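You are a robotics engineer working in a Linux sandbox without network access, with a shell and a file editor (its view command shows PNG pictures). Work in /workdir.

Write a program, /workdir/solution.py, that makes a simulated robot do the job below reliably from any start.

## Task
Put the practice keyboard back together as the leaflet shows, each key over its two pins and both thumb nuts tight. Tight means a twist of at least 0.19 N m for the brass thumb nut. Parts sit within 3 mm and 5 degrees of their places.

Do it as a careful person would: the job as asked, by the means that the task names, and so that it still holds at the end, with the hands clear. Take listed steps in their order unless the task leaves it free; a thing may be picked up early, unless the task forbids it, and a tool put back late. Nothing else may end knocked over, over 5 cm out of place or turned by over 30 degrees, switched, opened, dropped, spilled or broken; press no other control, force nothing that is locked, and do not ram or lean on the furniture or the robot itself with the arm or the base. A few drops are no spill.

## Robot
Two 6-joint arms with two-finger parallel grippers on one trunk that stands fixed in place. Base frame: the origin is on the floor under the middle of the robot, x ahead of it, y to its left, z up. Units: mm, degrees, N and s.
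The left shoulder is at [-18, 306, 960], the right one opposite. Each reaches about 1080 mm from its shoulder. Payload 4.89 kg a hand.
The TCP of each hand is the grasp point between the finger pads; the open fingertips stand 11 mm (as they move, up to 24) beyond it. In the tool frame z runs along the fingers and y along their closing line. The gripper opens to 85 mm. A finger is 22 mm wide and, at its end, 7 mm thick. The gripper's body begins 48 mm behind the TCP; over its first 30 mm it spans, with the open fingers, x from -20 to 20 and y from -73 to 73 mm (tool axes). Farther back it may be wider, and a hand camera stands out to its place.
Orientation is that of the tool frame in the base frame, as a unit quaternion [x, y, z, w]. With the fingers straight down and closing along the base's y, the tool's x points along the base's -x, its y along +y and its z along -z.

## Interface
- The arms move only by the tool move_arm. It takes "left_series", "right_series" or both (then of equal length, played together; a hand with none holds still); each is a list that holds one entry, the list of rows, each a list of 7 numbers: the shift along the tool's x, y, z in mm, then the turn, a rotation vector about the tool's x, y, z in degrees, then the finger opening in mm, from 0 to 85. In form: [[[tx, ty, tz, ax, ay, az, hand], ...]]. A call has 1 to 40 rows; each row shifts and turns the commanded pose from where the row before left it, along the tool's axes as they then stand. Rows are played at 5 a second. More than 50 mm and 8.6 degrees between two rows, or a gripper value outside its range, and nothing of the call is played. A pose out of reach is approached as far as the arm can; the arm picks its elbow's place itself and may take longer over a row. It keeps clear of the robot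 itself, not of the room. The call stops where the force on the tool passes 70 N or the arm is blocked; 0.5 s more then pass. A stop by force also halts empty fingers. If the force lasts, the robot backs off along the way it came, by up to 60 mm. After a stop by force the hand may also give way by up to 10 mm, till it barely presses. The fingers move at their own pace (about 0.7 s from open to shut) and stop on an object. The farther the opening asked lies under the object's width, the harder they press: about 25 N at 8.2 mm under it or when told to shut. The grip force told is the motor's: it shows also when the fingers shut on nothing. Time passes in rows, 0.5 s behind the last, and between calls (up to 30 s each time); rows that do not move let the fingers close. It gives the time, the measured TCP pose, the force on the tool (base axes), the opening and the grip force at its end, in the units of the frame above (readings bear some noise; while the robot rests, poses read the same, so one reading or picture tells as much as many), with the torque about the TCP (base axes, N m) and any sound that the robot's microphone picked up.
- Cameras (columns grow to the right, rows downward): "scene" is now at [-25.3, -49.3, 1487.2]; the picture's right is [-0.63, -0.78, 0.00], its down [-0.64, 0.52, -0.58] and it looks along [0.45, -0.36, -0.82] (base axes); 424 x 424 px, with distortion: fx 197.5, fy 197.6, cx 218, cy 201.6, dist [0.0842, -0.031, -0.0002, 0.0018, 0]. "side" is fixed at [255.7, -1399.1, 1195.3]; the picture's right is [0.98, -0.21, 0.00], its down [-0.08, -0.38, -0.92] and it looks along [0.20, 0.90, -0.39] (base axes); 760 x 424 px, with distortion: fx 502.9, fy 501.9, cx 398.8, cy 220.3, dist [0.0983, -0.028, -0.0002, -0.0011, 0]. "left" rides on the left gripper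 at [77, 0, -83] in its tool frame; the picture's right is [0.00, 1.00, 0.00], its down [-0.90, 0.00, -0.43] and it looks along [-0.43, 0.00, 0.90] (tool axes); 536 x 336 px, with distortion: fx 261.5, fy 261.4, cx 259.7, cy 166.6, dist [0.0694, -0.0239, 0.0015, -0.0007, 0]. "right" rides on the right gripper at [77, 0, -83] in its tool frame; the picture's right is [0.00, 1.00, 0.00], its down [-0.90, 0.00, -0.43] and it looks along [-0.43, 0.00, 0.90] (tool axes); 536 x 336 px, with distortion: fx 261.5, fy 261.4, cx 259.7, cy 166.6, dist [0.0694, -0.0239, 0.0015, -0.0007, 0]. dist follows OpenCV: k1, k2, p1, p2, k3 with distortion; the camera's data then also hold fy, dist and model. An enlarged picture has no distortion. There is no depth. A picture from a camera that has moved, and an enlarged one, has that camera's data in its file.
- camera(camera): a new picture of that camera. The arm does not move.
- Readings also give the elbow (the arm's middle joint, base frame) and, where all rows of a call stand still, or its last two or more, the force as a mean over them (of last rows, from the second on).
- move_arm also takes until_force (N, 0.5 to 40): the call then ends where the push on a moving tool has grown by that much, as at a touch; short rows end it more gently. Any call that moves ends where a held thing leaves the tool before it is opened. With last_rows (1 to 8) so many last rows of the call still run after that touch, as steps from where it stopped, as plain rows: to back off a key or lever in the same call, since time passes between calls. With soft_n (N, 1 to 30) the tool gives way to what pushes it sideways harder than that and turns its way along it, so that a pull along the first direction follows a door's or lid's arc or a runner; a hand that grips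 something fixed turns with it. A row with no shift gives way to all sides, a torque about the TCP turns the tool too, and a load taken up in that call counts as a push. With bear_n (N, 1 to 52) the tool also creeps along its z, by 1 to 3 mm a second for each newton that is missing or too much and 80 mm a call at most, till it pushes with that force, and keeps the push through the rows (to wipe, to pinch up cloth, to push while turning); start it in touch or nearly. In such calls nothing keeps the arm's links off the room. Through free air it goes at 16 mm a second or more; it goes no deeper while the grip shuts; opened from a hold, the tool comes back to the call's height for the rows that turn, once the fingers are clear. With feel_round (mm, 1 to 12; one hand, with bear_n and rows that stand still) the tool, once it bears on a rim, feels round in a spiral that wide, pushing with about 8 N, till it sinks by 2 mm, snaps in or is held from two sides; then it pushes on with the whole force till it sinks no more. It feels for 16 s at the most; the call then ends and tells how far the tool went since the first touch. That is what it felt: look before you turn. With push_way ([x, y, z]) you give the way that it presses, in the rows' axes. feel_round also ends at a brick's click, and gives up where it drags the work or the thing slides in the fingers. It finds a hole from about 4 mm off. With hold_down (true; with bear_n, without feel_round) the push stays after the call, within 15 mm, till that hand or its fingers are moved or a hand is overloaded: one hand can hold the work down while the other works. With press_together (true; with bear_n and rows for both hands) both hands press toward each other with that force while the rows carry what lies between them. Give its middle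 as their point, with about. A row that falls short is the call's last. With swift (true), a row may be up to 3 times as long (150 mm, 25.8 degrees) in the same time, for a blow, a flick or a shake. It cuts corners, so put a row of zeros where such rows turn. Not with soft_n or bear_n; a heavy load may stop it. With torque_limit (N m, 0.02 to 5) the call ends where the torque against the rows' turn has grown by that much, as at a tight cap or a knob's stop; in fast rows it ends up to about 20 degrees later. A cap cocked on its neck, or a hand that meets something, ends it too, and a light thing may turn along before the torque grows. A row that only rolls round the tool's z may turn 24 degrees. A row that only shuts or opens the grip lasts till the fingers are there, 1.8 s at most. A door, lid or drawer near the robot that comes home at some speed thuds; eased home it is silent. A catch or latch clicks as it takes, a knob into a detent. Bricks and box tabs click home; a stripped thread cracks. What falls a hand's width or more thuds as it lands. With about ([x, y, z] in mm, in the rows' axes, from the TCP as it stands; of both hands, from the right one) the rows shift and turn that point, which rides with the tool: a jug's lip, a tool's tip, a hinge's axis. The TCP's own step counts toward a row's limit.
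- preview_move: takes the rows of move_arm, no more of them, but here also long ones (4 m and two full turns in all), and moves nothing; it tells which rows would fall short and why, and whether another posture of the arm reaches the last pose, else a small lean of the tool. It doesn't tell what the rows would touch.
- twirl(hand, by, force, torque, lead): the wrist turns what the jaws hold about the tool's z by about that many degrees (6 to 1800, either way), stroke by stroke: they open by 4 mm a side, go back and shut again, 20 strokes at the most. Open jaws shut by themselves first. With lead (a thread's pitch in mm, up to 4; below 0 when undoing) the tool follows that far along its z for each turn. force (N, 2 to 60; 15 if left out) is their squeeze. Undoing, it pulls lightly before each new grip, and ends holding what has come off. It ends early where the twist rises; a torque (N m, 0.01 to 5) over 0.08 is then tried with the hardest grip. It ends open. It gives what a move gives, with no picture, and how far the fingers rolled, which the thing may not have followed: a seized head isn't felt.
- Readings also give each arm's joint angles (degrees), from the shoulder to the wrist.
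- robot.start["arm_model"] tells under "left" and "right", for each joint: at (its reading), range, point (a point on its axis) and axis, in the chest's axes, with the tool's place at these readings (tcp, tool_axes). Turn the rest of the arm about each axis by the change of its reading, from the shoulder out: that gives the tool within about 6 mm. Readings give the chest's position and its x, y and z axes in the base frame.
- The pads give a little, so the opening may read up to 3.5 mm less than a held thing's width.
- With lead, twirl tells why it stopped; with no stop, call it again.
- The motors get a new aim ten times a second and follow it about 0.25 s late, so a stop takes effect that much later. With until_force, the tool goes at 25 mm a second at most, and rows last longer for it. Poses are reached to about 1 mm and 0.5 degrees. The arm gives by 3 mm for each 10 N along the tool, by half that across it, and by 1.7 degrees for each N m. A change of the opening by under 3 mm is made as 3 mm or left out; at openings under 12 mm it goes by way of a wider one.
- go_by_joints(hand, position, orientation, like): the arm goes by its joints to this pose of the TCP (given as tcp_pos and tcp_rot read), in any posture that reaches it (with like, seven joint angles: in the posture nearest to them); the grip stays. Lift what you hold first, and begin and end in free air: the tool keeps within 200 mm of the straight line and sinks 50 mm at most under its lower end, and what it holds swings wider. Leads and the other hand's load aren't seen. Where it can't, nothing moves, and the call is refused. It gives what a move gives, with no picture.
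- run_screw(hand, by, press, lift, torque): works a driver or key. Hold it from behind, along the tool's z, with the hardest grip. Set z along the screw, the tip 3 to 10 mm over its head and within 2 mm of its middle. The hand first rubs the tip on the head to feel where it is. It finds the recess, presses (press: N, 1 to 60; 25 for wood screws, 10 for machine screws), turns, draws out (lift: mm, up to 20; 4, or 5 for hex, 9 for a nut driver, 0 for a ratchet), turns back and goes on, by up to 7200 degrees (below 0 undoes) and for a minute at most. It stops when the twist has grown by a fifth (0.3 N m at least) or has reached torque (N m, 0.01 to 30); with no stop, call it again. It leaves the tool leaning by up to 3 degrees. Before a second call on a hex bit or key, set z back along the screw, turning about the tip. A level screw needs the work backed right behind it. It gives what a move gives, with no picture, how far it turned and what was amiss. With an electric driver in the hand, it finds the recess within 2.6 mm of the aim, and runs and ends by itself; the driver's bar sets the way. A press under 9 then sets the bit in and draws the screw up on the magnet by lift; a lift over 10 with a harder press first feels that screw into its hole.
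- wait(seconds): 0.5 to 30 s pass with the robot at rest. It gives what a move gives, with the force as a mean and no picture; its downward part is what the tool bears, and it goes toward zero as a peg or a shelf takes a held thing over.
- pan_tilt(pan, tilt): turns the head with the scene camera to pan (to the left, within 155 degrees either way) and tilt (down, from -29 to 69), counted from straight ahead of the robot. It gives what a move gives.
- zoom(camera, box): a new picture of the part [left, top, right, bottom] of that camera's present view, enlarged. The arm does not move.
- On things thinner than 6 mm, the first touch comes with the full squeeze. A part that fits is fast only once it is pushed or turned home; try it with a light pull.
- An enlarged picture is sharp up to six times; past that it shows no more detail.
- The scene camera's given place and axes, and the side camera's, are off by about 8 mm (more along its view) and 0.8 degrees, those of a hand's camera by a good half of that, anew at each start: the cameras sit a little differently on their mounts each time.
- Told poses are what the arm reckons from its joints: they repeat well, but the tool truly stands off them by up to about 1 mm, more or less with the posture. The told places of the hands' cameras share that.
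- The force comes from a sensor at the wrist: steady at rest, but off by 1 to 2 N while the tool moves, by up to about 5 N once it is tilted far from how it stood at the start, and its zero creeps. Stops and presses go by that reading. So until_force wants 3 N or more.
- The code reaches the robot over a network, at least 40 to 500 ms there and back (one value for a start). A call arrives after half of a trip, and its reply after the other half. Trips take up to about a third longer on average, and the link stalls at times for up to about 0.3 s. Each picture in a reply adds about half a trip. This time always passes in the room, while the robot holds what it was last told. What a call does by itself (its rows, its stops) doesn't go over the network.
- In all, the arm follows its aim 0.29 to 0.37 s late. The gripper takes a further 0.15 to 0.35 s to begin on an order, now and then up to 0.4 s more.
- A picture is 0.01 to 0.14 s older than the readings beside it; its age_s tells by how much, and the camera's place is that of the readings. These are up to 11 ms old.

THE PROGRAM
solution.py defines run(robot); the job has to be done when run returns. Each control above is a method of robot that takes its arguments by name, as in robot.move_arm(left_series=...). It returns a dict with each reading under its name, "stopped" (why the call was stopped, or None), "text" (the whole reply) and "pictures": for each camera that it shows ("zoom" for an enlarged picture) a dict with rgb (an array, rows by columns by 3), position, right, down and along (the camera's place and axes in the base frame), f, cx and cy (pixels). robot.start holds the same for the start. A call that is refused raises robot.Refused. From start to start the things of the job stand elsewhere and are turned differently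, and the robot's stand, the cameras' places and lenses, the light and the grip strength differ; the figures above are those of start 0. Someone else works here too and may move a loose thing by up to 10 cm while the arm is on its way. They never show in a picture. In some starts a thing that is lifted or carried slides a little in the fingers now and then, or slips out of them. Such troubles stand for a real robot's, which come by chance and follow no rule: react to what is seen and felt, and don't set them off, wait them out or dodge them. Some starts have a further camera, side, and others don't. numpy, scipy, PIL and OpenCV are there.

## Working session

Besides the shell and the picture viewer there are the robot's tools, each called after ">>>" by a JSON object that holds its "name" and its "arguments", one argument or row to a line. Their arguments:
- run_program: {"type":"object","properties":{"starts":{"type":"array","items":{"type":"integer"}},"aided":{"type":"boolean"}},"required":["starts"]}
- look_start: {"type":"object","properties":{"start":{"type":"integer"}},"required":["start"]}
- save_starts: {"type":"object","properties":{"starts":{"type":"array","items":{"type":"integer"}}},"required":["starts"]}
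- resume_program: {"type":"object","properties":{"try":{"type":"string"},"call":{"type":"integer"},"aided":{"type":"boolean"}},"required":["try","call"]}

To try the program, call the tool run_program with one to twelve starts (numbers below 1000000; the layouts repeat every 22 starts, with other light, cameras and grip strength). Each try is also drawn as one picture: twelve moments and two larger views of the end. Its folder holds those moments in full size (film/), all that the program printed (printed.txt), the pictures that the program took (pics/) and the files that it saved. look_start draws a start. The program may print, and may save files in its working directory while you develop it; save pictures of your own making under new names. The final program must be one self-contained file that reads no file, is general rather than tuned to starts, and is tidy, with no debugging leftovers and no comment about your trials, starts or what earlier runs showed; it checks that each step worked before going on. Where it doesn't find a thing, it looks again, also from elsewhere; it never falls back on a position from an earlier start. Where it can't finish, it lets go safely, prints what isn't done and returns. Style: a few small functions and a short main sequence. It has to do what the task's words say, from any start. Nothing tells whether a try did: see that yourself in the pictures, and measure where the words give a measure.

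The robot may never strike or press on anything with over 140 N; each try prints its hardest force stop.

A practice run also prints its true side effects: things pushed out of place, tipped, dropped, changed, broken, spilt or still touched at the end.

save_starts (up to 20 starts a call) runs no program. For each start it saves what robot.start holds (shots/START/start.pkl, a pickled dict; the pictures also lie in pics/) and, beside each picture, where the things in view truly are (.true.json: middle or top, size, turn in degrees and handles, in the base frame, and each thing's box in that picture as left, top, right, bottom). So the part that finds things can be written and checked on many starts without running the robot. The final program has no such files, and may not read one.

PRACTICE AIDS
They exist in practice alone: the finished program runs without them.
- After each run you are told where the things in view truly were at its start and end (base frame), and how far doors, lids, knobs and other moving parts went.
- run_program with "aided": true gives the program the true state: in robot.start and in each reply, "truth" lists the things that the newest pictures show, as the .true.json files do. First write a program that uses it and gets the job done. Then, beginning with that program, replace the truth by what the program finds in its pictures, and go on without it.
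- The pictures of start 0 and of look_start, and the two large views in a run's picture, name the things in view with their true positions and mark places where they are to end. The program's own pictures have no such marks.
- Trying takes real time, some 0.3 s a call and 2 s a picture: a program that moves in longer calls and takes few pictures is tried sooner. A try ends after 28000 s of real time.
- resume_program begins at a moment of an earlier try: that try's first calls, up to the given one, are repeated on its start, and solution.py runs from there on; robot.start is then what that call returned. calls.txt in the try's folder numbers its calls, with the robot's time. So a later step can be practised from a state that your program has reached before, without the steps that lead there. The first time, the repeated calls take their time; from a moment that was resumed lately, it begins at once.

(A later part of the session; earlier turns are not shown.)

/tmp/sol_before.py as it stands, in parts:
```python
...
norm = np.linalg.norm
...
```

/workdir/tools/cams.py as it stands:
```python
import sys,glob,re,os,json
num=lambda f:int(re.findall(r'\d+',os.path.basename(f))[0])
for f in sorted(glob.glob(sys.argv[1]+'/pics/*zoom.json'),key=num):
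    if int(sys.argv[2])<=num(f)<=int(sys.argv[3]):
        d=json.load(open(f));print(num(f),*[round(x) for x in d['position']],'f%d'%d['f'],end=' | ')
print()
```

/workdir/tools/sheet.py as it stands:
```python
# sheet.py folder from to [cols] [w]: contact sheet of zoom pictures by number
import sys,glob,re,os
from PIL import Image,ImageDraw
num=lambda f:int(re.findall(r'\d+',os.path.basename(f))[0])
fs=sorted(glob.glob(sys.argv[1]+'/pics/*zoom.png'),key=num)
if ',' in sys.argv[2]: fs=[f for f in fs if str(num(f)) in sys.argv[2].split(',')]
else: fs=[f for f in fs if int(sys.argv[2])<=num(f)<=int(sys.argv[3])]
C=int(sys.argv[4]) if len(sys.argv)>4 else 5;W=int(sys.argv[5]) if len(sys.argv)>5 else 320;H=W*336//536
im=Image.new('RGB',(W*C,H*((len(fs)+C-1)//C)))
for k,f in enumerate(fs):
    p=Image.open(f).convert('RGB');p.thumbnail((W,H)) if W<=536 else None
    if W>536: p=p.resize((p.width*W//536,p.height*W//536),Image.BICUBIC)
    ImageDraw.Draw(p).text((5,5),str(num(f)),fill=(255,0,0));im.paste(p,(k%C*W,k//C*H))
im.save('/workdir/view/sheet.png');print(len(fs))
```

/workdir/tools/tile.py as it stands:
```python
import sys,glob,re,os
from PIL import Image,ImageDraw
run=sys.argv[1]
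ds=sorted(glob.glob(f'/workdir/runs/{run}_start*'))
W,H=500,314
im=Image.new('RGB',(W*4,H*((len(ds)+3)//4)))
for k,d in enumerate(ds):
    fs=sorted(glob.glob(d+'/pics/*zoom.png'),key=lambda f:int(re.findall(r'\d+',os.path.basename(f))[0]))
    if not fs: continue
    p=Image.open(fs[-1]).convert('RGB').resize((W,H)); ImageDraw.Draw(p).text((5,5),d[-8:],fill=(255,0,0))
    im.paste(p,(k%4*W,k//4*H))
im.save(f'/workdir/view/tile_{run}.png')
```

>>> {"name": "run_program", "arguments": {
  "starts": [178,179,180,181,182,183,184,185,186,187,188,189]
}}

```text
start 178: the program ran to its end; ended at 1689 s after 1131 calls; force stops 0; side effects: none; picture: runs/046_start178/film.png
truly, at the start (base frame, mm): key frame middle [672.0, -135.0, 798.0], turned -58.0 degrees; red dot key middle [423.0, 58.0, 769.0], turned -45.0 degrees; black key middle [749.0, -284.0, 775.0], turned -45.0 degrees; orange dot key middle [612.0, 176.0, 769.0], turned -41.0 degrees; black key middle [783.0, -318.0, 775.0], turned -45.0 degrees; yellow dot key middle [344.0, 137.0, 769.0], turned -45.0 degrees; green dot key middle [491.0, -50.0, 769.0], turned -35.0 degrees; black key middle [817.0, -352.0, 775.0], turned -45.0 degrees; teal dot key middle [557.0, 192.0, 769.0], turned -45.0 degrees; black key middle [850.0, -386.0, 775.0], turned -45.0 degrees; blue dot key middle [383.0, 98.0, 769.0], turned -45.0 degrees; black key middle [884.0, -420.0, 775.0], turned -45.0 degrees; purple dot key middle [636.0, 113.0, 769.0], turned -45.0 degrees; wide red dot key middle [462.0, 18.0, 769.0], turned -45.0 degrees; contact strip middle [912.0, -276.0, 764.0], turned -45.0 degrees; cheek block middle [518.0, 232.0, 776.0], turned -45.0 degrees
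truly, at the end (base frame, mm): key frame middle [669.0, -135.0, 798.0], turned -57.0 degrees; red dot key middle [625.0, -65.0, 799.0], turned -57.0 degrees; black key middle [667.0, -84.0, 805.0], turned -56.0 degrees; orange dot key middle [638.0, -85.0, 799.0], turned -56.0 degrees; black key middle [650.0, -60.0, 805.0], turned -56.0 degrees; yellow dot key middle [652.0, -104.0, 799.0], turned -56.0 degrees; green dot key middle [665.0, -123.0, 799.0], turned -57.0 degrees; black key middle [689.0, -118.0, 805.0], turned -57.0 degrees; teal dot key middle [678.0, -143.0, 799.0], turned -57.0 degrees; black key middle [703.0, -140.0, 805.0], turned -57.0 degrees; blue dot key middle [689.0, -164.0, 799.0], turned -57.0 degrees; black key middle [718.0, -163.0, 805.0], turned -57.0 degrees; purple dot key middle [704.0, -182.0, 799.0], turned -56.0 degrees; wide red dot key middle [716.0, -202.0, 799.0], turned -56.0 degrees; contact strip middle [682.0, -127.0, 782.0], turned -57.0 degrees; cheek block middle [613.0, -46.0, 794.0], turned -57.0 degrees
A thumb nut took a twist of 0.35 N m.
A thumb nut took a twist of 0.36 N m.
The keyboard is together and both thumb nuts are tight.

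start 179: the program ran to its end; ended at 1545 s after 868 calls; force stops 0; side effects: none; picture: runs/046_start179/film.png
truly, at the start (base frame, mm): key frame middle [512.0, -629.0, 798.0], turned -97.0 degrees; red dot key middle [283.0, -626.0, 769.0], turned 16.0 degrees; black key middle [340.0, -780.0, 775.0], turned -68.0 degrees; orange dot key middle [638.0, -407.0, 768.0], turned 98.0 degrees; black key middle [364.0, -852.0, 775.0], turned -101.0 degrees; yellow dot key middle [325.0, -223.0, 769.0], turned -108.0 degrees; green dot key middle [345.0, -579.0, 769.0], turned -3.0 degrees; black key middle [329.0, -926.0, 775.0], turned -90.0 degrees; teal dot key middle [530.0, -358.0, 769.0], turned -90.0 degrees; black key middle [329.0, -974.0, 775.0], turned -90.0 degrees; blue dot key middle [340.0, -302.0, 769.0], turned -90.0 degrees; black key middle [329.0, -1022.0, 775.0], turned -90.0 degrees; purple dot key middle [530.0, -470.0, 769.0], turned -90.0 degrees; wide red dot key middle [340.0, -414.0, 769.0], turned -90.0 degrees; contact strip middle [453.0, -974.0, 764.0], turned -82.0 degrees; cheek block middle [618.0, -303.0, 776.0], turned -96.0 degrees
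truly, at the end (base frame, mm): key frame middle [513.0, -628.0, 798.0], turned -97.0 degrees; red dot key middle [524.0, -546.0, 799.0], turned -96.0 degrees; black key middle [532.0, -681.0, 805.0], turned -96.0 degrees; orange dot key middle [522.0, -570.0, 799.0], turned -97.0 degrees; black key middle [544.0, -587.0, 805.0], turned -96.0 degrees; yellow dot key middle [519.0, -593.0, 799.0], turned -96.0 degrees; green dot key middle [516.0, -616.0, 799.0], turned -97.0 degrees; black key middle [546.0, -559.0, 805.0], turned -96.0 degrees; teal dot key middle [514.0, -639.0, 799.0], turned -97.0 degrees; black key middle [536.0, -654.0, 805.0], turned -97.0 degrees; blue dot key middle [511.0, -663.0, 799.0], turned -96.0 degrees; black key middle [538.0, -628.0, 805.0], turned -97.0 degrees; purple dot key middle [509.0, -686.0, 799.0], turned -97.0 degrees; wide red dot key middle [504.0, -710.0, 799.0], turned -97.0 degrees; contact strip middle [528.0, -630.0, 782.0], turned -97.0 degrees; cheek block middle [527.0, -522.0, 794.0], turned -97.0 degrees
Mishap: the right arm was stopped in row 5 (right hand): the held thing left the tool; the commanded pose is now the measured one.
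A thumb nut took a twist of 0.30 N m.
A thumb nut took a twist of 0.38 N m.
The keyboard is together and both thumb nuts are tight.

start 180: the program ran to its end; ended at 1715 s after 1055 calls; force stops 0; side effects: none; picture: runs/046_start180/film.png
truly, at the start (base frame, mm): key frame middle [659.0, 16.0, 798.0], turned -45.0 degrees; red dot key middle [388.0, 159.0, 769.0], turned -45.0 degrees; black key middle [712.0, -185.0, 775.0], turned -45.0 degrees; orange dot key middle [563.0, 252.0, 769.0], turned -45.0 degrees; black key middle [746.0, -219.0, 775.0], turned -45.0 degrees; yellow dot key middle [309.0, 238.0, 769.0], turned -45.0 degrees; green dot key middle [504.0, -53.0, 769.0], turned 41.0 degrees; black key middle [779.0, -253.0, 775.0], turned -45.0 degrees; teal dot key middle [523.0, 292.0, 769.0], turned -45.0 degrees; black key middle [813.0, -287.0, 775.0], turned -45.0 degrees; blue dot key middle [324.0, 194.0, 769.0], turned 139.0 degrees; black key middle [892.0, -335.0, 775.0], turned -117.0 degrees; purple dot key middle [602.0, 213.0, 769.0], turned -45.0 degrees; wide red dot key middle [427.0, 119.0, 769.0], turned -45.0 degrees; contact strip middle [875.0, -178.0, 764.0], turned -45.0 degrees; cheek block middle [504.0, 366.0, 776.0], turned 141.0 degrees
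truly, at the end (base frame, mm): key frame middle [658.0, 17.0, 798.0], turned -45.0 degrees; red dot key middle [602.0, 76.0, 799.0], turned -45.0 degrees; black key middle [625.0, 87.0, 805.0], turned -44.0 degrees; orange dot key middle [618.0, 60.0, 799.0], turned -45.0 degrees; black key middle [645.0, 67.0, 805.0], turned -45.0 degrees; yellow dot key middle [635.0, 44.0, 799.0], turned -45.0 degrees; green dot key middle [652.0, 27.0, 799.0], turned -45.0 degrees; black key middle [693.0, 18.0, 805.0], turned -45.0 degrees; teal dot key middle [667.0, 10.0, 799.0], turned -45.0 degrees; black key middle [712.0, 0.0, 805.0], turned -45.0 degrees; blue dot key middle [684.0, -6.0, 799.0], turned -45.0 degrees; black key middle [673.0, 38.0, 805.0], turned -45.0 degrees; purple dot key middle [701.0, -22.0, 799.0], turned -45.0 degrees; wide red dot key middle [717.0, -39.0, 799.0], turned -45.0 degrees; contact strip middle [668.0, 28.0, 782.0], turned -45.0 degrees; cheek block middle [585.0, 94.0, 794.0], turned -45.0 degrees
A thumb nut took a twist of 0.29 N m.
A thumb nut took a twist of 0.28 N m.
The keyboard is together and both thumb nuts are tight.

start 181: the program ran to its end; ended at 1709 s after 1045 calls; force stops 0; side effects: none; picture: runs/046_start181/film.png
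truly, at the start (base frame, mm): key frame middle [601.0, -105.0, 798.0], turned 26.0 degrees; red dot key middle [540.0, 192.0, 769.0], turned -90.0 degrees; black key middle [529.0, -280.0, 775.0], turned -90.0 degrees; orange dot key middle [730.0, 136.0, 769.0], turned -90.0 degrees; black key middle [529.0, -328.0, 775.0], turned -90.0 degrees; yellow dot key middle [502.0, 337.0, 769.0], turned 76.0 degrees; green dot key middle [540.0, 80.0, 769.0], turned -90.0 degrees; black key middle [529.0, -376.0, 775.0], turned -90.0 degrees; teal dot key middle [787.0, 175.0, 769.0], turned 91.0 degrees; black key middle [529.0, -424.0, 775.0], turned -90.0 degrees; blue dot key middle [522.0, 267.0, 769.0], turned -90.0 degrees; black key middle [542.0, -486.0, 775.0], turned -101.0 degrees; purple dot key middle [730.0, 80.0, 769.0], turned -90.0 degrees; wide red dot key middle [540.0, 136.0, 769.0], turned -90.0 degrees; contact strip middle [650.0, -390.0, 764.0], turned -90.0 degrees; cheek block middle [790.0, 286.0, 776.0], turned 92.0 degrees
truly, at the end (base frame, mm): key frame middle [600.0, -104.0, 798.0], turned 25.0 degrees; red dot key middle [525.0, -137.0, 799.0], turned 26.0 degrees; black key middle [524.0, -112.0, 805.0], turned 26.0 degrees; orange dot key middle [546.0, -128.0, 799.0], turned 26.0 degrees; black key middle [549.0, -100.0, 805.0], turned 25.0 degrees; yellow dot key middle [567.0, -116.0, 799.0], turned 25.0 degrees; green dot key middle [589.0, -107.0, 799.0], turned 25.0 degrees; black key middle [586.0, -83.0, 805.0], turned 26.0 degrees; teal dot key middle [610.0, -97.0, 799.0], turned 26.0 degrees; black key middle [610.0, -71.0, 805.0], turned 25.0 degrees; blue dot key middle [631.0, -87.0, 799.0], turned 26.0 degrees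; black key middle [635.0, -60.0, 805.0], turned 25.0 degrees; purple dot key middle [652.0, -77.0, 799.0], turned 25.0 degrees; wide red dot key middle [673.0, -67.0, 799.0], turned 25.0 degrees; contact strip middle [594.0, -91.0, 782.0], turned 26.0 degrees; cheek block middle [696.0, -57.0, 794.0], turned 25.0 degrees
Mishap: the blue dot key is no longer where it was.
A thumb nut took a twist of 0.29 N m.
A thumb nut took a twist of 0.28 N m.
The keyboard is together and both thumb nuts are tight.

start 182: the program ran to its end; ended at 1525 s after 847 calls; force stops 0; side effects: none; picture: runs/046_start182/film.png
truly, at the start (base frame, mm): key frame middle [483.0, -600.0, 798.0], turned -90.0 degrees; red dot key middle [390.0, -308.0, 769.0], turned -90.0 degrees; black key middle [379.0, -780.0, 775.0], turned -90.0 degrees; orange dot key middle [653.0, -362.0, 769.0], turned -91.0 degrees; black key middle [399.0, -824.0, 775.0], turned -106.0 degrees; yellow dot key middle [390.0, -196.0, 769.0], turned -90.0 degrees; green dot key middle [390.0, -420.0, 769.0], turned -90.0 degrees; black key middle [379.0, -876.0, 775.0], turned -90.0 degrees; teal dot key middle [580.0, -308.0, 769.0], turned -90.0 degrees; black key middle [379.0, -924.0, 775.0], turned -90.0 degrees; blue dot key middle [390.0, -252.0, 769.0], turned -90.0 degrees; black key middle [379.0, -972.0, 775.0], turned -90.0 degrees; purple dot key middle [580.0, -420.0, 769.0], turned -90.0 degrees; wide red dot key middle [390.0, -364.0, 769.0], turned -90.0 degrees; contact strip middle [498.0, -881.0, 764.0], turned -84.0 degrees; cheek block middle [580.0, -252.0, 776.0], turned -90.0 degrees
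truly, at the end (base frame, mm): key frame middle [484.0, -600.0, 798.0], turned -90.0 degrees; red dot key middle [486.0, -517.0, 799.0], turned -90.0 degrees; black key middle [509.0, -623.0, 805.0], turned -90.0 degrees; orange dot key middle [486.0, -540.0, 799.0], turned -90.0 degrees; black key middle [508.0, -650.0, 805.0], turned -91.0 degrees; yellow dot key middle [486.0, -564.0, 799.0], turned -90.0 degrees; green dot key middle [486.0, -587.0, 799.0], turned -90.0 degrees; black key middle [509.0, -554.0, 805.0], turned -90.0 degrees; teal dot key middle [486.0, -612.0, 799.0], turned -90.0 degrees; black key middle [509.0, -527.0, 805.0], turned -90.0 degrees; blue dot key middle [486.0, -635.0, 799.0], turned -90.0 degrees; black key middle [510.0, -596.0, 805.0], turned -90.0 degrees; purple dot key middle [486.0, -658.0, 799.0], turned -90.0 degrees; wide red dot key middle [485.0, -682.0, 799.0], turned -90.0 degrees; contact strip middle [498.0, -599.0, 782.0], turned -90.0 degrees; cheek block middle [486.0, -494.0, 794.0], turned -90.0 degrees
A thumb nut took a twist of 0.41 N m.
A thumb nut took a twist of 0.34 N m.
The keyboard is together and both thumb nuts are tight.

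start 183: the program ran to its end; ended at 1780 s after 1141 calls; force stops 0; side effects: none; picture: runs/046_start183/film.png
truly, at the start (base frame, mm): key frame middle [411.0, -629.0, 798.0], turned 7.0 degrees; red dot key middle [366.0, -467.0, 769.0], turned 92.0 degrees; black key middle [329.0, -780.0, 775.0], turned -90.0 degrees; orange dot key middle [530.0, -364.0, 769.0], turned -90.0 degrees; black key middle [329.0, -828.0, 775.0], turned -90.0 degrees; yellow dot key middle [340.0, -196.0, 769.0], turned -90.0 degrees; green dot key middle [340.0, -420.0, 769.0], turned -90.0 degrees; black key middle [329.0, -876.0, 775.0], turned -90.0 degrees; teal dot key middle [530.0, -308.0, 769.0], turned -90.0 degrees; black key middle [329.0, -924.0, 775.0], turned -90.0 degrees; blue dot key middle [340.0, -252.0, 769.0], turned -90.0 degrees; black key middle [290.0, -1021.0, 775.0], turned 22.0 degrees; purple dot key middle [530.0, -420.0, 769.0], turned -90.0 degrees; wide red dot key middle [340.0, -364.0, 769.0], turned -90.0 degrees; contact strip middle [450.0, -890.0, 764.0], turned -90.0 degrees; cheek block middle [613.0, -247.0, 776.0], turned 101.0 degrees
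truly, at the end (base frame, mm): key frame middle [411.0, -628.0, 798.0], turned 7.0 degrees; red dot key middle [329.0, -635.0, 799.0], turned 7.0 degrees; black key middle [431.0, -600.0, 805.0], turned 7.0 degrees; orange dot key middle [352.0, -633.0, 799.0], turned 7.0 degrees; black key middle [458.0, -596.0, 805.0], turned 6.0 degrees; yellow dot key middle [375.0, -630.0, 799.0], turned 7.0 degrees; green dot key middle [399.0, -628.0, 799.0], turned 7.0 degrees; black key middle [404.0, -603.0, 805.0], turned 7.0 degrees; teal dot key middle [423.0, -625.0, 799.0], turned 7.0 degrees; black key middle [336.0, -612.0, 805.0], turned 6.0 degrees; blue dot key middle [445.0, -621.0, 799.0], turned 6.0 degrees; black key middle [364.0, -608.0, 805.0], turned 6.0 degrees; purple dot key middle [469.0, -619.0, 799.0], turned 7.0 degrees; wide red dot key middle [492.0, -617.0, 799.0], turned 6.0 degrees; contact strip middle [409.0, -614.0, 782.0], turned 7.0 degrees; cheek block middle [306.0, -638.0, 794.0], turned 7.0 degrees
Mishap: the right arm was stopped in row 5 (right hand): the held thing left the tool; the commanded pose is now the measured one.
Mishap: the cheek block does not go over its pins.
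A thumb nut took a twist of 0.40 N m.
A thumb nut took a twist of 0.37 N m.
The keyboard is together and both thumb nuts are tight.

start 184: the program ran to its end; ended at 1636 s after 1395 calls; force stops 0; side effects: none; picture: runs/046_start184/film.png
truly, at the start (base frame, mm): key frame middle [692.0, -88.0, 798.0], turned -45.0 degrees; red dot key middle [421.0, 54.0, 769.0], turned -45.0 degrees; black key middle [745.0, -289.0, 775.0], turned -45.0 degrees; orange dot key middle [595.0, 148.0, 769.0], turned -45.0 degrees; black key middle [779.0, -323.0, 775.0], turned -45.0 degrees; yellow dot key middle [342.0, 134.0, 769.0], turned -45.0 degrees; green dot key middle [516.0, -141.0, 769.0], turned 72.0 degrees; black key middle [813.0, -357.0, 775.0], turned -45.0 degrees; teal dot key middle [555.0, 188.0, 769.0], turned -45.0 degrees; black key middle [846.0, -391.0, 775.0], turned -45.0 degrees; blue dot key middle [381.0, 94.0, 769.0], turned -45.0 degrees; black key middle [880.0, -425.0, 775.0], turned -45.0 degrees; purple dot key middle [634.0, 108.0, 769.0], turned -45.0 degrees; wide red dot key middle [460.0, 14.0, 769.0], turned -45.0 degrees; contact strip middle [853.0, -277.0, 764.0], turned 133.0 degrees; cheek block middle [516.0, 228.0, 776.0], turned -45.0 degrees
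truly, at the end (base frame, mm): key frame middle [692.0, -87.0, 798.0], turned -45.0 degrees; red dot key middle [635.0, -28.0, 799.0], turned -45.0 degrees; black key middle [727.0, -86.0, 805.0], turned -45.0 degrees; orange dot key middle [652.0, -44.0, 799.0], turned -45.0 degrees; black key middle [679.0, -38.0, 805.0], turned -46.0 degrees; yellow dot key middle [668.0, -61.0, 799.0], turned -45.0 degrees; green dot key middle [686.0, -77.0, 799.0], turned -45.0 degrees; black key middle [659.0, -18.0, 805.0], turned -45.0 degrees; teal dot key middle [702.0, -95.0, 799.0], turned -45.0 degrees; black key middle [707.0, -67.0, 805.0], turned -45.0 degrees; blue dot key middle [719.0, -111.0, 799.0], turned -45.0 degrees; black key middle [745.0, -105.0, 805.0], turned -45.0 degrees; purple dot key middle [735.0, -127.0, 799.0], turned -45.0 degrees; wide red dot key middle [752.0, -144.0, 799.0], turned -45.0 degrees; contact strip middle [703.0, -77.0, 782.0], turned 135.0 degrees; cheek block middle [618.0, -11.0, 794.0], turned -45.0 degrees
Mishap: the right arm was stopped in row 5 (right hand): the held thing left the tool; the commanded pose is now the measured one.
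A thumb nut took a twist of 0.36 N m.
A thumb nut took a twist of 0.42 N m.
The keyboard is together and both thumb nuts are tight.

start 185: the program ran to its end; ended at 2324 s after 2335 calls; force stops 0; side effects: none; picture: runs/046_start185/film.png
truly, at the start (base frame, mm): key frame middle [680.0, -147.0, 798.0], turned -50.0 degrees; red dot key middle [494.0, 58.0, 769.0], turned -45.0 degrees; black key middle [819.0, -284.0, 775.0], turned -45.0 degrees; orange dot key middle [668.0, 153.0, 769.0], turned -45.0 degrees; black key middle [853.0, -318.0, 775.0], turned -45.0 degrees; yellow dot key middle [414.0, 137.0, 769.0], turned -45.0 degrees; green dot key middle [573.0, -21.0, 769.0], turned -45.0 degrees; black key middle [884.0, -343.0, 775.0], turned 123.0 degrees; teal dot key middle [384.0, 181.0, 760.0], turned 46.0 degrees; black key middle [921.0, -386.0, 775.0], turned -45.0 degrees; blue dot key middle [454.0, 98.0, 769.0], turned -45.0 degrees; black key middle [996.0, -427.0, 775.0], turned -120.0 degrees; purple dot key middle [707.0, 113.0, 769.0], turned -45.0 degrees; wide red dot key middle [533.0, 18.0, 769.0], turned -45.0 degrees; contact strip middle [1104.0, -208.0, 764.0], turned -50.0 degrees; cheek block middle [588.0, 232.0, 776.0], turned -45.0 degrees
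truly, at the end (base frame, mm): key frame middle [680.0, -146.0, 798.0], turned -49.0 degrees; red dot key middle [628.0, -82.0, 799.0], turned -50.0 degrees; black key middle [652.0, -74.0, 805.0], turned -49.0 degrees; orange dot key middle [644.0, -100.0, 799.0], turned -49.0 degrees; black key middle [732.0, -167.0, 805.0], turned -49.0 degrees; yellow dot key middle [658.0, -118.0, 799.0], turned -49.0 degrees; green dot key middle [674.0, -136.0, 799.0], turned -50.0 degrees; black key middle [714.0, -147.0, 805.0], turned -49.0 degrees; teal dot key middle [689.0, -154.0, 799.0], turned -49.0 degrees; black key middle [697.0, -127.0, 805.0], turned -50.0 degrees; blue dot key middle [704.0, -172.0, 799.0], turned -49.0 degrees; black key middle [670.0, -96.0, 805.0], turned -50.0 degrees; purple dot key middle [720.0, -189.0, 799.0], turned -49.0 degrees; wide red dot key middle [735.0, -207.0, 799.0], turned -49.0 degrees; contact strip middle [692.0, -136.0, 782.0], turned 131.0 degrees; cheek block middle [613.0, -64.0, 794.0], turned -49.0 degrees
Mishap: the fingers missed the teal dot key.
Mishap: the fingers missed the teal dot key.
Mishap: the fingers missed the teal dot key.
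Mishap: the fingers missed the teal dot key.
Mishap: the fingers missed the teal dot key.
Mishap: the fingers missed the teal dot key.
A thumb nut took a twist of 0.40 N m.
A thumb nut took a twist of 0.28 N m.
The keyboard is together and both thumb nuts are tight.

start 186: the program ran to its end; ended at 1892 s after 1517 calls; force stops 0; side effects: none; picture: runs/046_start186/film.png
truly, at the start (base frame, mm): key frame middle [453.0, -666.0, 798.0], turned 0.0 degrees; red dot key middle [340.0, -308.0, 769.0], turned -90.0 degrees; black key middle [329.0, -780.0, 775.0], turned -90.0 degrees; orange dot key middle [530.0, -364.0, 769.0], turned -90.0 degrees; black key middle [329.0, -828.0, 775.0], turned -90.0 degrees; yellow dot key middle [340.0, -196.0, 769.0], turned -90.0 degrees; green dot key middle [253.0, -546.0, 769.0], turned -164.0 degrees; black key middle [329.0, -876.0, 775.0], turned -90.0 degrees; teal dot key middle [516.0, -142.0, 760.0], turned 96.0 degrees; black key middle [329.0, -924.0, 775.0], turned -90.0 degrees; blue dot key middle [340.0, -252.0, 769.0], turned -90.0 degrees; black key middle [315.0, -981.0, 775.0], turned 69.0 degrees; purple dot key middle [530.0, -420.0, 769.0], turned -90.0 degrees; wide red dot key middle [340.0, -364.0, 769.0], turned -90.0 degrees; contact strip middle [447.0, -903.0, 764.0], turned 102.0 degrees; cheek block middle [530.0, -252.0, 776.0], turned -90.0 degrees
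truly, at the end (base frame, mm): key frame middle [453.0, -665.0, 798.0], turned 0.0 degrees; red dot key middle [372.0, -664.0, 799.0], turned 0.0 degrees; black key middle [503.0, -639.0, 805.0], turned 1.0 degrees; orange dot key middle [395.0, -663.0, 799.0], turned 0.0 degrees; black key middle [450.0, -639.0, 805.0], turned 0.0 degrees; yellow dot key middle [418.0, -663.0, 799.0], turned 0.0 degrees; green dot key middle [441.0, -663.0, 799.0], turned 0.0 degrees; black key middle [380.0, -640.0, 805.0], turned 0.0 degrees; teal dot key middle [465.0, -663.0, 799.0], turned 0.0 degrees; black key middle [477.0, -640.0, 805.0], turned 0.0 degrees; blue dot key middle [489.0, -663.0, 799.0], turned 0.0 degrees; black key middle [409.0, -640.0, 805.0], turned -1.0 degrees; purple dot key middle [512.0, -663.0, 799.0], turned 1.0 degrees; wide red dot key middle [536.0, -664.0, 799.0], turned 1.0 degrees; contact strip middle [454.0, -650.0, 782.0], turned -180.0 degrees; cheek block middle [559.0, -663.0, 794.0], turned 0.0 degrees
Mishap: the yellow dot key is no longer where it was.
Mishap: the right arm was stopped in row 5 (right hand): the held thing left the tool; the commanded pose is now the measured one.
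A thumb nut took a twist of 0.37 N m.
A thumb nut took a twist of 0.31 N m.
The keyboard is together and both thumb nuts are tight.

start 187: the program ran to its end; ended at 1538 s after 1137 calls; force stops 0; side effects: none; picture: runs/046_start187/film.png
truly, at the start (base frame, mm): key frame middle [581.0, -107.0, 798.0], turned 123.0 degrees; red dot key middle [540.0, 192.0, 769.0], turned -90.0 degrees; black key middle [529.0, -280.0, 775.0], turned -90.0 degrees; orange dot key middle [730.0, 136.0, 769.0], turned -90.0 degrees; black key middle [516.0, -334.0, 775.0], turned 73.0 degrees; yellow dot key middle [540.0, 304.0, 769.0], turned -90.0 degrees; green dot key middle [540.0, 80.0, 769.0], turned -90.0 degrees; black key middle [529.0, -376.0, 775.0], turned -90.0 degrees; teal dot key middle [730.0, 192.0, 769.0], turned -90.0 degrees; black key middle [504.0, -423.0, 775.0], turned 69.0 degrees; blue dot key middle [540.0, 248.0, 769.0], turned -90.0 degrees; black key middle [551.0, -519.0, 775.0], turned -81.0 degrees; purple dot key middle [847.0, 99.0, 767.0], turned 91.0 degrees; wide red dot key middle [540.0, 136.0, 769.0], turned -90.0 degrees; contact strip middle [650.0, -390.0, 764.0], turned -90.0 degrees; cheek block middle [730.0, 248.0, 776.0], turned -90.0 degrees
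truly, at the end (base frame, mm): key frame middle [580.0, -107.0, 798.0], turned 123.0 degrees; red dot key middle [623.0, -177.0, 799.0], turned 123.0 degrees; black key middle [559.0, -125.0, 805.0], turned 123.0 degrees; orange dot key middle [610.0, -158.0, 799.0], turned 123.0 degrees; black key middle [546.0, -101.0, 805.0], turned 123.0 degrees; yellow dot key middle [597.0, -138.0, 799.0], turned 123.0 degrees; green dot key middle [584.0, -118.0, 799.0], turned 123.0 degrees; black key middle [532.0, -79.0, 805.0], turned 123.0 degrees; teal dot key middle [571.0, -98.0, 799.0], turned 123.0 degrees; black key middle [583.0, -159.0, 805.0], turned 123.0 degrees; blue dot key middle [559.0, -78.0, 799.0], turned 123.0 degrees; black key middle [597.0, -182.0, 805.0], turned 123.0 degrees; purple dot key middle [546.0, -59.0, 799.0], turned 123.0 degrees; wide red dot key middle [534.0, -39.0, 799.0], turned 123.0 degrees; contact strip middle [567.0, -115.0, 782.0], turned -57.0 degrees; cheek block middle [637.0, -196.0, 794.0], turned 124.0 degrees
Mishap: the fingers met something on their way to the green dot key.
A thumb nut took a twist of 0.32 N m.
A thumb nut took a twist of 0.29 N m.
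The keyboard is together and both thumb nuts are tight.

start 188: the program ran to its end; ended at 2003 s after 1297 calls; force stops 0; side effects: none; picture: runs/046_start188/film.png
truly, at the start (base frame, mm): key frame middle [656.0, -133.0, 798.0], turned -129.0 degrees; red dot key middle [458.0, 23.0, 769.0], turned -45.0 degrees; black key middle [806.0, -268.0, 775.0], turned -51.0 degrees; orange dot key middle [632.0, 117.0, 769.0], turned -45.0 degrees; black key middle [836.0, -335.0, 775.0], turned 149.0 degrees; yellow dot key middle [379.0, 102.0, 769.0], turned -45.0 degrees; green dot key middle [537.0, -57.0, 769.0], turned -45.0 degrees; black key middle [852.0, -387.0, 775.0], turned -45.0 degrees; teal dot key middle [593.0, 157.0, 769.0], turned -45.0 degrees; black key middle [886.0, -421.0, 775.0], turned -45.0 degrees; blue dot key middle [419.0, 62.0, 769.0], turned -45.0 degrees; black key middle [905.0, -518.0, 775.0], turned 95.0 degrees; purple dot key middle [717.0, 151.0, 769.0], turned -44.0 degrees; wide red dot key middle [498.0, -17.0, 769.0], turned -45.0 degrees; contact strip middle [957.0, -182.0, 764.0], turned -88.0 degrees; cheek block middle [549.0, 235.0, 776.0], turned -59.0 degrees
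truly, at the end (base frame, mm): key frame middle [656.0, -133.0, 798.0], turned -129.0 degrees; red dot key middle [709.0, -71.0, 799.0], turned -129.0 degrees; black key middle [721.0, -92.0, 805.0], turned -128.0 degrees; orange dot key middle [693.0, -88.0, 799.0], turned -129.0 degrees; black key middle [661.0, -167.0, 805.0], turned -130.0 degrees; yellow dot key middle [679.0, -107.0, 799.0], turned -129.0 degrees; green dot key middle [665.0, -126.0, 799.0], turned -129.0 degrees; black key middle [645.0, -188.0, 805.0], turned -129.0 degrees; teal dot key middle [650.0, -143.0, 799.0], turned -129.0 degrees; black key middle [678.0, -146.0, 805.0], turned -129.0 degrees; blue dot key middle [636.0, -162.0, 799.0], turned -129.0 degrees; black key middle [703.0, -114.0, 805.0], turned -129.0 degrees; purple dot key middle [621.0, -180.0, 799.0], turned -128.0 degrees; wide red dot key middle [606.0, -198.0, 799.0], turned -129.0 degrees; contact strip middle [668.0, -143.0, 782.0], turned -129.0 degrees; cheek block middle [590.0, -217.0, 794.0], turned -129.0 degrees
Mishap: the rail does not go over its pins.
A thumb nut took a twist of 0.36 N m.
A thumb nut took a twist of 0.31 N m.
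The keyboard is together and both thumb nuts are tight.

start 189: the program ran to its end; ended at 2083 s after 1350 calls; force stops 0; side effects: none; picture: runs/046_start189/film.png
truly, at the start (base frame, mm): key frame middle [689.0, -119.0, 798.0], turned -134.0 degrees; red dot key middle [423.0, 129.0, 769.0], turned -45.0 degrees; black key middle [749.0, -213.0, 775.0], turned -45.0 degrees; orange dot key middle [597.0, 223.0, 769.0], turned -45.0 degrees; black key middle [802.0, -229.0, 775.0], turned 157.0 degrees; yellow dot key middle [344.0, 208.0, 769.0], turned -45.0 degrees; green dot key middle [524.0, -25.0, 769.0], turned -71.0 degrees; black key middle [817.0, -281.0, 775.0], turned -45.0 degrees; teal dot key middle [557.0, 263.0, 769.0], turned -45.0 degrees; black key middle [850.0, -315.0, 775.0], turned -45.0 degrees; blue dot key middle [383.0, 168.0, 769.0], turned -45.0 degrees; black key middle [884.0, -349.0, 775.0], turned -45.0 degrees; purple dot key middle [636.0, 184.0, 769.0], turned -45.0 degrees; wide red dot key middle [489.0, 74.0, 769.0], turned 134.0 degrees; contact strip middle [748.0, -341.0, 761.0], turned 135.0 degrees; cheek block middle [631.0, 373.0, 767.0], turned -133.0 degrees
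truly, at the end (base frame, mm): key frame middle [688.0, -119.0, 798.0], turned -134.0 degrees; red dot key middle [746.0, -61.0, 799.0], turned -135.0 degrees; black key middle [671.0, -173.0, 805.0], turned -135.0 degrees; orange dot key middle [730.0, -79.0, 799.0], turned -135.0 degrees; black key middle [690.0, -154.0, 805.0], turned -135.0 degrees; yellow dot key middle [714.0, -96.0, 799.0], turned -134.0 degrees; green dot key middle [696.0, -112.0, 799.0], turned -135.0 degrees; black key middle [708.0, -134.0, 805.0], turned -135.0 degrees; teal dot key middle [681.0, -129.0, 799.0], turned -135.0 degrees; black key middle [757.0, -85.0, 805.0], turned -134.0 degrees; blue dot key middle [665.0, -146.0, 799.0], turned -134.0 degrees; black key middle [737.0, -106.0, 805.0], turned -134.0 degrees; purple dot key middle [648.0, -163.0, 799.0], turned -134.0 degrees; wide red dot key middle [632.0, -180.0, 799.0], turned -134.0 degrees; contact strip middle [699.0, -130.0, 782.0], turned -134.0 degrees; cheek block middle [615.0, -197.0, 794.0], turned -134.0 degrees
Mishap: the fingers missed the blue dot key.
A thumb nut took a twist of 0.30 N m.
A thumb nut took a twist of 0.35 N m.
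The keyboard is together and both thumb nuts are tight.
```

```bash
cd /workdir && mkdir -p keep046 && for s in 185 183 188; do cp -r runs/046_start$s keep046/$s; done; python tools/tile.py 046; ls runs/046_start178 runs/046_start178/film; python tools/cams.py keep046/185 0 1300 | fold -w 220 | head -40
```

```text
runs/046_start178:
calls.txt
film
film.png
pics
printed.txt
solution.py

runs/046_start178/film:
00_0s.png
01_50s.png
02_85s.png
03_183s.png
04_255s.png
05_400s.png
06_555s.png
07_806s.png
08_944s.png
09_1167s.png
10_1408s.png
11_1689s.png
6 335 -325 1288 f264 | 12 391 6 1287 f264 | 16 326 335 1288 f264 | 23 856 -526 1066 f264 | 26 944 -363 1004 f264 | 30 847 -227 1036 f264 | 33 764 -380 1081 f264 | 37 615 -230 1081 f264 | 40 752 -74 1062 f264 | 44 611 65 
1062 f264 | 47 468 -82 1082 f264 | 51 320 67 1082 f264 | 57 505 250 1081 f264 | 61 708 -80 1058 f390 | 64 610 62 999 f443 | 68 625 -102 1060 f381 | 71 613 -100 1079 f367 | 74 621 -91 1079 f381 | 78 609 -188 1058 f416 | 8
5 631 -86 1059 f391 | 89 461 -122 1001 f450 | 92 711 -132 1067 f370 | 95 612 -183 1080 f422 | 99 606 -172 1080 f373 | 102 691 -223 1060 f365 | 106 920 -295 947 f627 | 116 870 -259 1009 f264 | 120 942 -266 978 f264 | 123 
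938 -365 980 f264 | 126 898 -300 978 f563 | 129 887 -194 983 f579 | 982 1009 -138 930 f264 | 996 899 -300 980 f560 | 999 888 -193 986 f583 | 1003 1056 -226 942 f264 | 1016 617 -112 976 f582 | 1020 717 -46 1032 f591 | 102
5 715 62 913 f264 | 1031 628 -63 964 f264 | 1033 628 -64 898 f264 | 1035 629 -63 898 f264 | 1042 544 -234 993 f378 | 1045 708 -95 1048 f357 | 1048 369 84 1011 f408 | 1051 520 -70 1008 f412 | 1059 550 119 922 f264 | 1065 
687 -26 972 f264 | 1067 688 -26 940 f264 | 1074 527 18 1007 f385 | 1077 596 -82 1061 f322 | 1082 544 178 1011 f410 | 1085 691 28 1013 f408 | 1096 725 210 924 f264 | 1102 706 -48 974 f264 | 1104 706 -48 940 f264 | 1106 70
6 -47 941 f264 | 1113 537 7 1006 f395 | 1116 606 -94 1060 f325 | 1121 302 155 1016 f414 | 1124 450 3 1005 f414 | 1134 476 192 923 f264 | 1140 724 -68 973 f264 | 1142 724 -68 939 f264 | 1148 547 -5 1005 f404 | 1152 616 -1
05 1060 f334 | 1157 440 10 1006 f410 | 1160 593 -142 1015 f414 | 1269 629 42 926 f264 | 1275 734 -79 976 f264 | 1277 734 -78 943 f264 | 1283 542 -89 1025 f408 | 1286 680 -253 1041 f345 | 1290 324 111 1033 f414 | 1293 478
 -39 1026 f412 | 1299 361 74 925 f264 | 
```

View /workdir/view/tile_046.png

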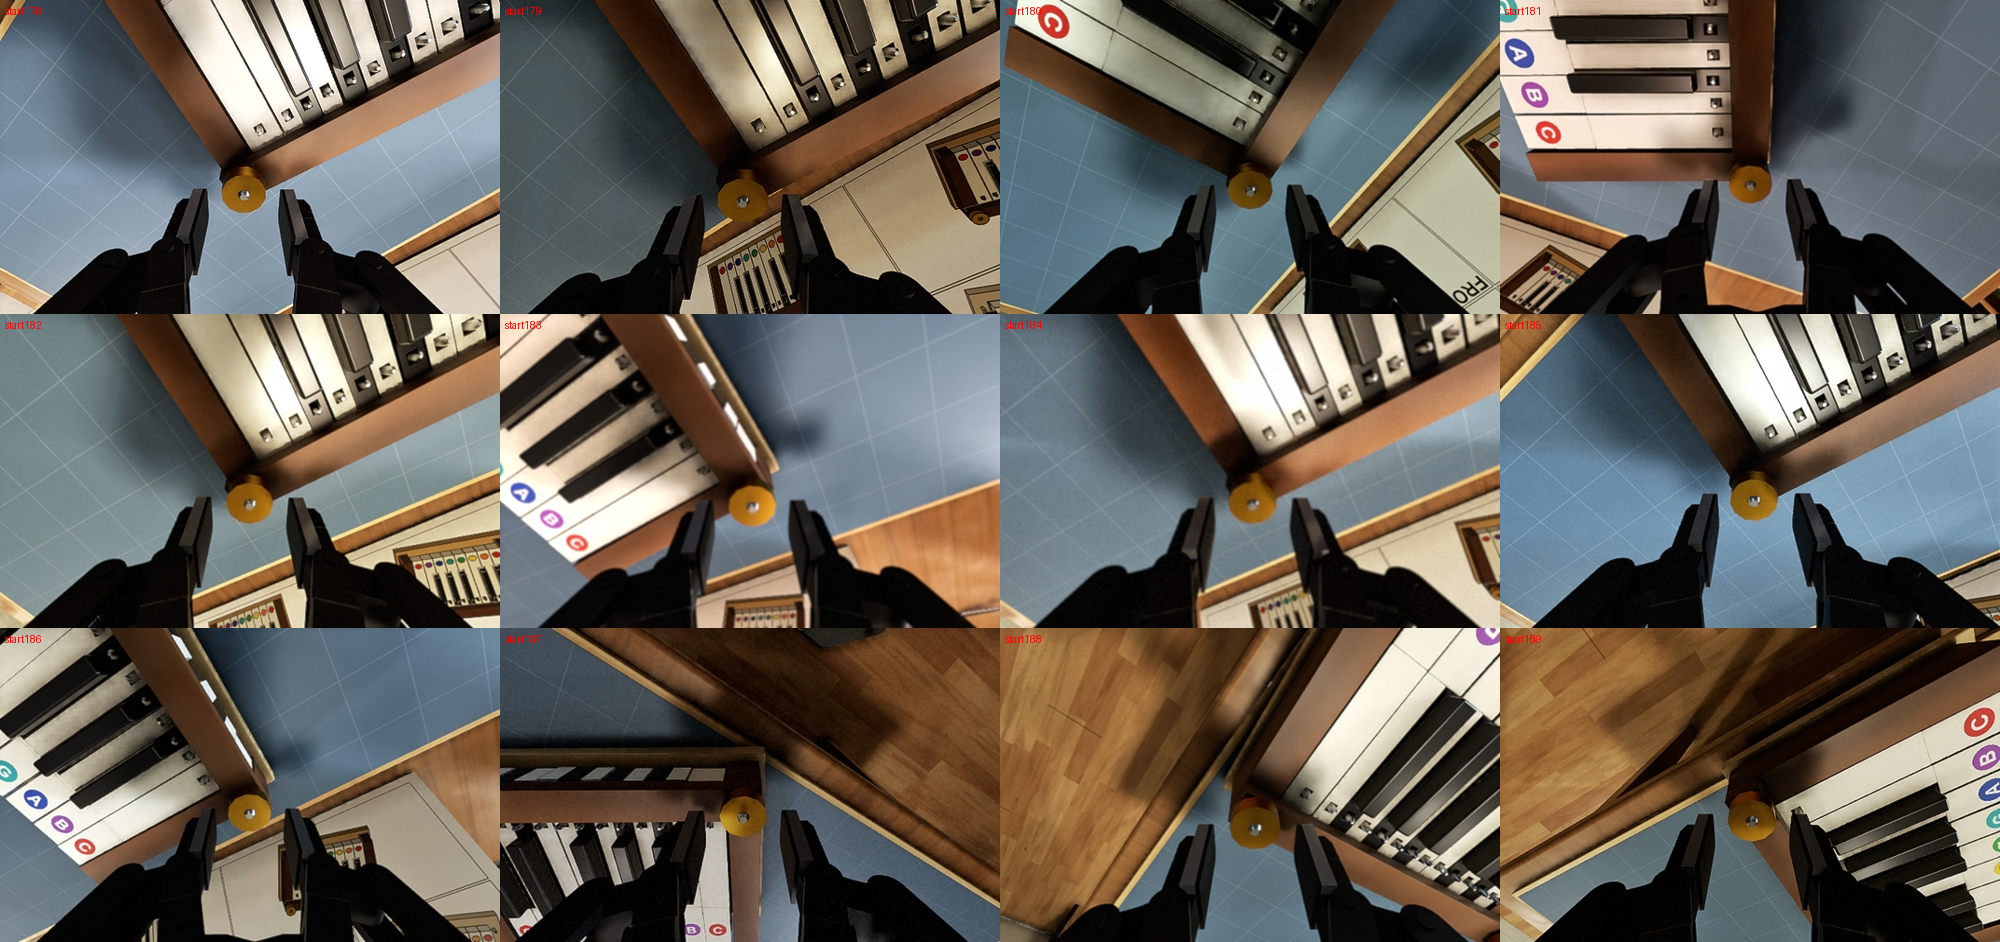

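```bash
cd /workdir && cat > /tmp/m.py <<'E'
import numpy as np
# frame x y yaw | 8 white in order | 5 black | strip | cheek
D={178:"669 -135 -57 625 -65 638 -85 652 -104 665 -123 678 -143 689 -164 704 -182 716 -202 667 -84 650 -60 689 -118 703 -140 718 -163 682 -127 613 -46",
179:"513 -628 -97 524 -546 522 -570 519 -593 516 -616 514 -639 511 -663 509 -686 504 -710 532 -681 544 -587 546 -559 536 -654 538 -628 528 -630 527 -522",
180:"658 17 -45 602 76 618 60 635 44 652 27 667 10 684 -6 701 -22 717 -39 625 87 645 67 693 18 712 0 673 38 668 28 585 94",
181:"600 -104 25 525 -137 546 -128 567 -116 589 -107 610 -97 631 -87 652 -77 673 -67 524 -112 549 -100 586 -83 610 -71 635 -60 594 -91 696 -57",
182:"484 -600 -90 486 -517 486 -540 486 -564 486 -587 486 -612 486 -635 486 -658 485 -682 509 -623 508 -650 509 -554 509 -527 510 -596 498 -599 486 -494",
183:"411 -628 7 329 -635 352 -633 375 -630 399 -628 423 -625 445 -621 469 -619 492 -617 431 -600 458 -596 404 -603 336 -612 364 -608 409 -614 306 -638",
184:"692 -87 -45 635 -28 652 -44 668 -61 686 -77 702 -95 719 -111 735 -127 752 -144 727 -86 679 -38 659 -18 707 -67 745 -105 703 -77 618 -11",
185:"680 -146 -49 628 -82 644 -100 658 -118 674 -136 689 -154 704 -172 720 -189 735 -207 652 -74 732 -167 714 -147 697 -127 670 -96 692 -136 613 -64",
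186:"453 -665 0 372 -664 395 -663 418 -663 441 -663 465 -663 489 -663 512 -663 536 -664 503 -639 450 -639 380 -640 477 -640 409 -640 454 -650 559 -663",
187:"580 -107 123 623 -177 610 -158 597 -138 584 -118 571 -98 559 -78 546 -59 534 -39 559 -125 546 -101 532 -79 583 -159 597 -182 567 -115 637 -196",
188:"656 -133 -129 709 -71 693 -88 679 -107 665 -126 650 -143 636 -162 621 -180 606 -198 721 -92 661 -167 645 -188 678 -146 703 -114 668 -143 590 -217",
189:"688 -119 -134 746 -61 730 -79 714 -96 696 -112 681 -129 665 -146 648 -163 632 -180 671 -173 690 -154 708 -134 757 -85 737 -106 699 -130 615 -197"}
for s,t in D.items():
    a=np.array(t.split(),float);c,n=np.cos(np.radians(a[2])),np.sin(np.radians(a[2]));p=(a[3:].reshape(-1,2)-a[:2])@np.array([[c,-n],[n,c]])
    p[8:13]=p[8:13][p[8:13,0].argsort()]
    w=[(-82.25+23.5*k,2) for k in range(8)]+[(x,25.5) for x in (-72.85,-44.65,-3.36,23.5,50.36)]+[(0,15),(106*np.sign(p[-1,0]),2)]
    print(s,np.linalg.norm(p-w,axis=1).max().round(1),end='; ')
E
python /tmp/m.py; echo; python tools/sheet.py keep046/185 1290 1480 7 280; python tools/cams.py keep046/185 1286 1500 | fold -w 220
```

```text
178 1.8; 179 1.4; 180 1.1; 181 1.1; 182 1.5; 183 1.1; 184 1.1; 185 1.2; 186 1.6; 187 1.9; 188 1.6; 189 1.6; 
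42
1286 680 -253 1041 f345 | 1290 324 111 1033 f414 | 1293 478 -39 1026 f412 | 1299 361 74 925 f264 | 1309 562 -193 1082 f264 | 1312 593 -225 1077 f264 | 1318 296 75 1053 f264 | 1321 410 74 1053 f264 | 1324 409 -39 1053 f26
4 | 1327 326 114 1032 f420 | 1330 480 -36 1025 f416 | 1336 365 71 928 f264 | 1347 562 -194 1081 f264 | 1350 593 -226 1076 f264 | 1355 298 72 1052 f264 | 1358 412 72 1052 f264 | 1361 411 -41 1051 f264 | 1364 327 114 1031 
f418 | 1367 481 -36 1023 f414 | 1374 364 72 927 f264 | 1384 562 -194 1082 f264 | 1387 593 -226 1077 f264 | 1392 298 72 1052 f264 | 1396 412 73 1052 f264 | 1399 411 -41 1052 f264 | 1402 327 115 1031 f418 | 1405 482 -36 10
24 f416 | 1411 365 72 928 f264 | 1421 563 -194 1081 f264 | 1424 593 -226 1076 f264 | 1430 299 72 1051 f264 | 1433 412 72 1052 f264 | 1436 412 -41 1052 f264 | 1439 328 114 1032 f418 | 1442 482 -36 1024 f414 | 1448 352 80 
914 f264 | 1458 560 -193 1080 f264 | 1461 590 -226 1075 f264 | 1467 296 75 1052 f264 | 1470 409 74 1052 f264 | 1473 409 -39 1052 f264 | 1476 329 115 1028 f416 | 1479 481 -37 1021 f414 | 1485 355 78 916 f264 | 1496 562 -1
93 1082 f264 | 1499 593 -225 1076 f264 | 
```

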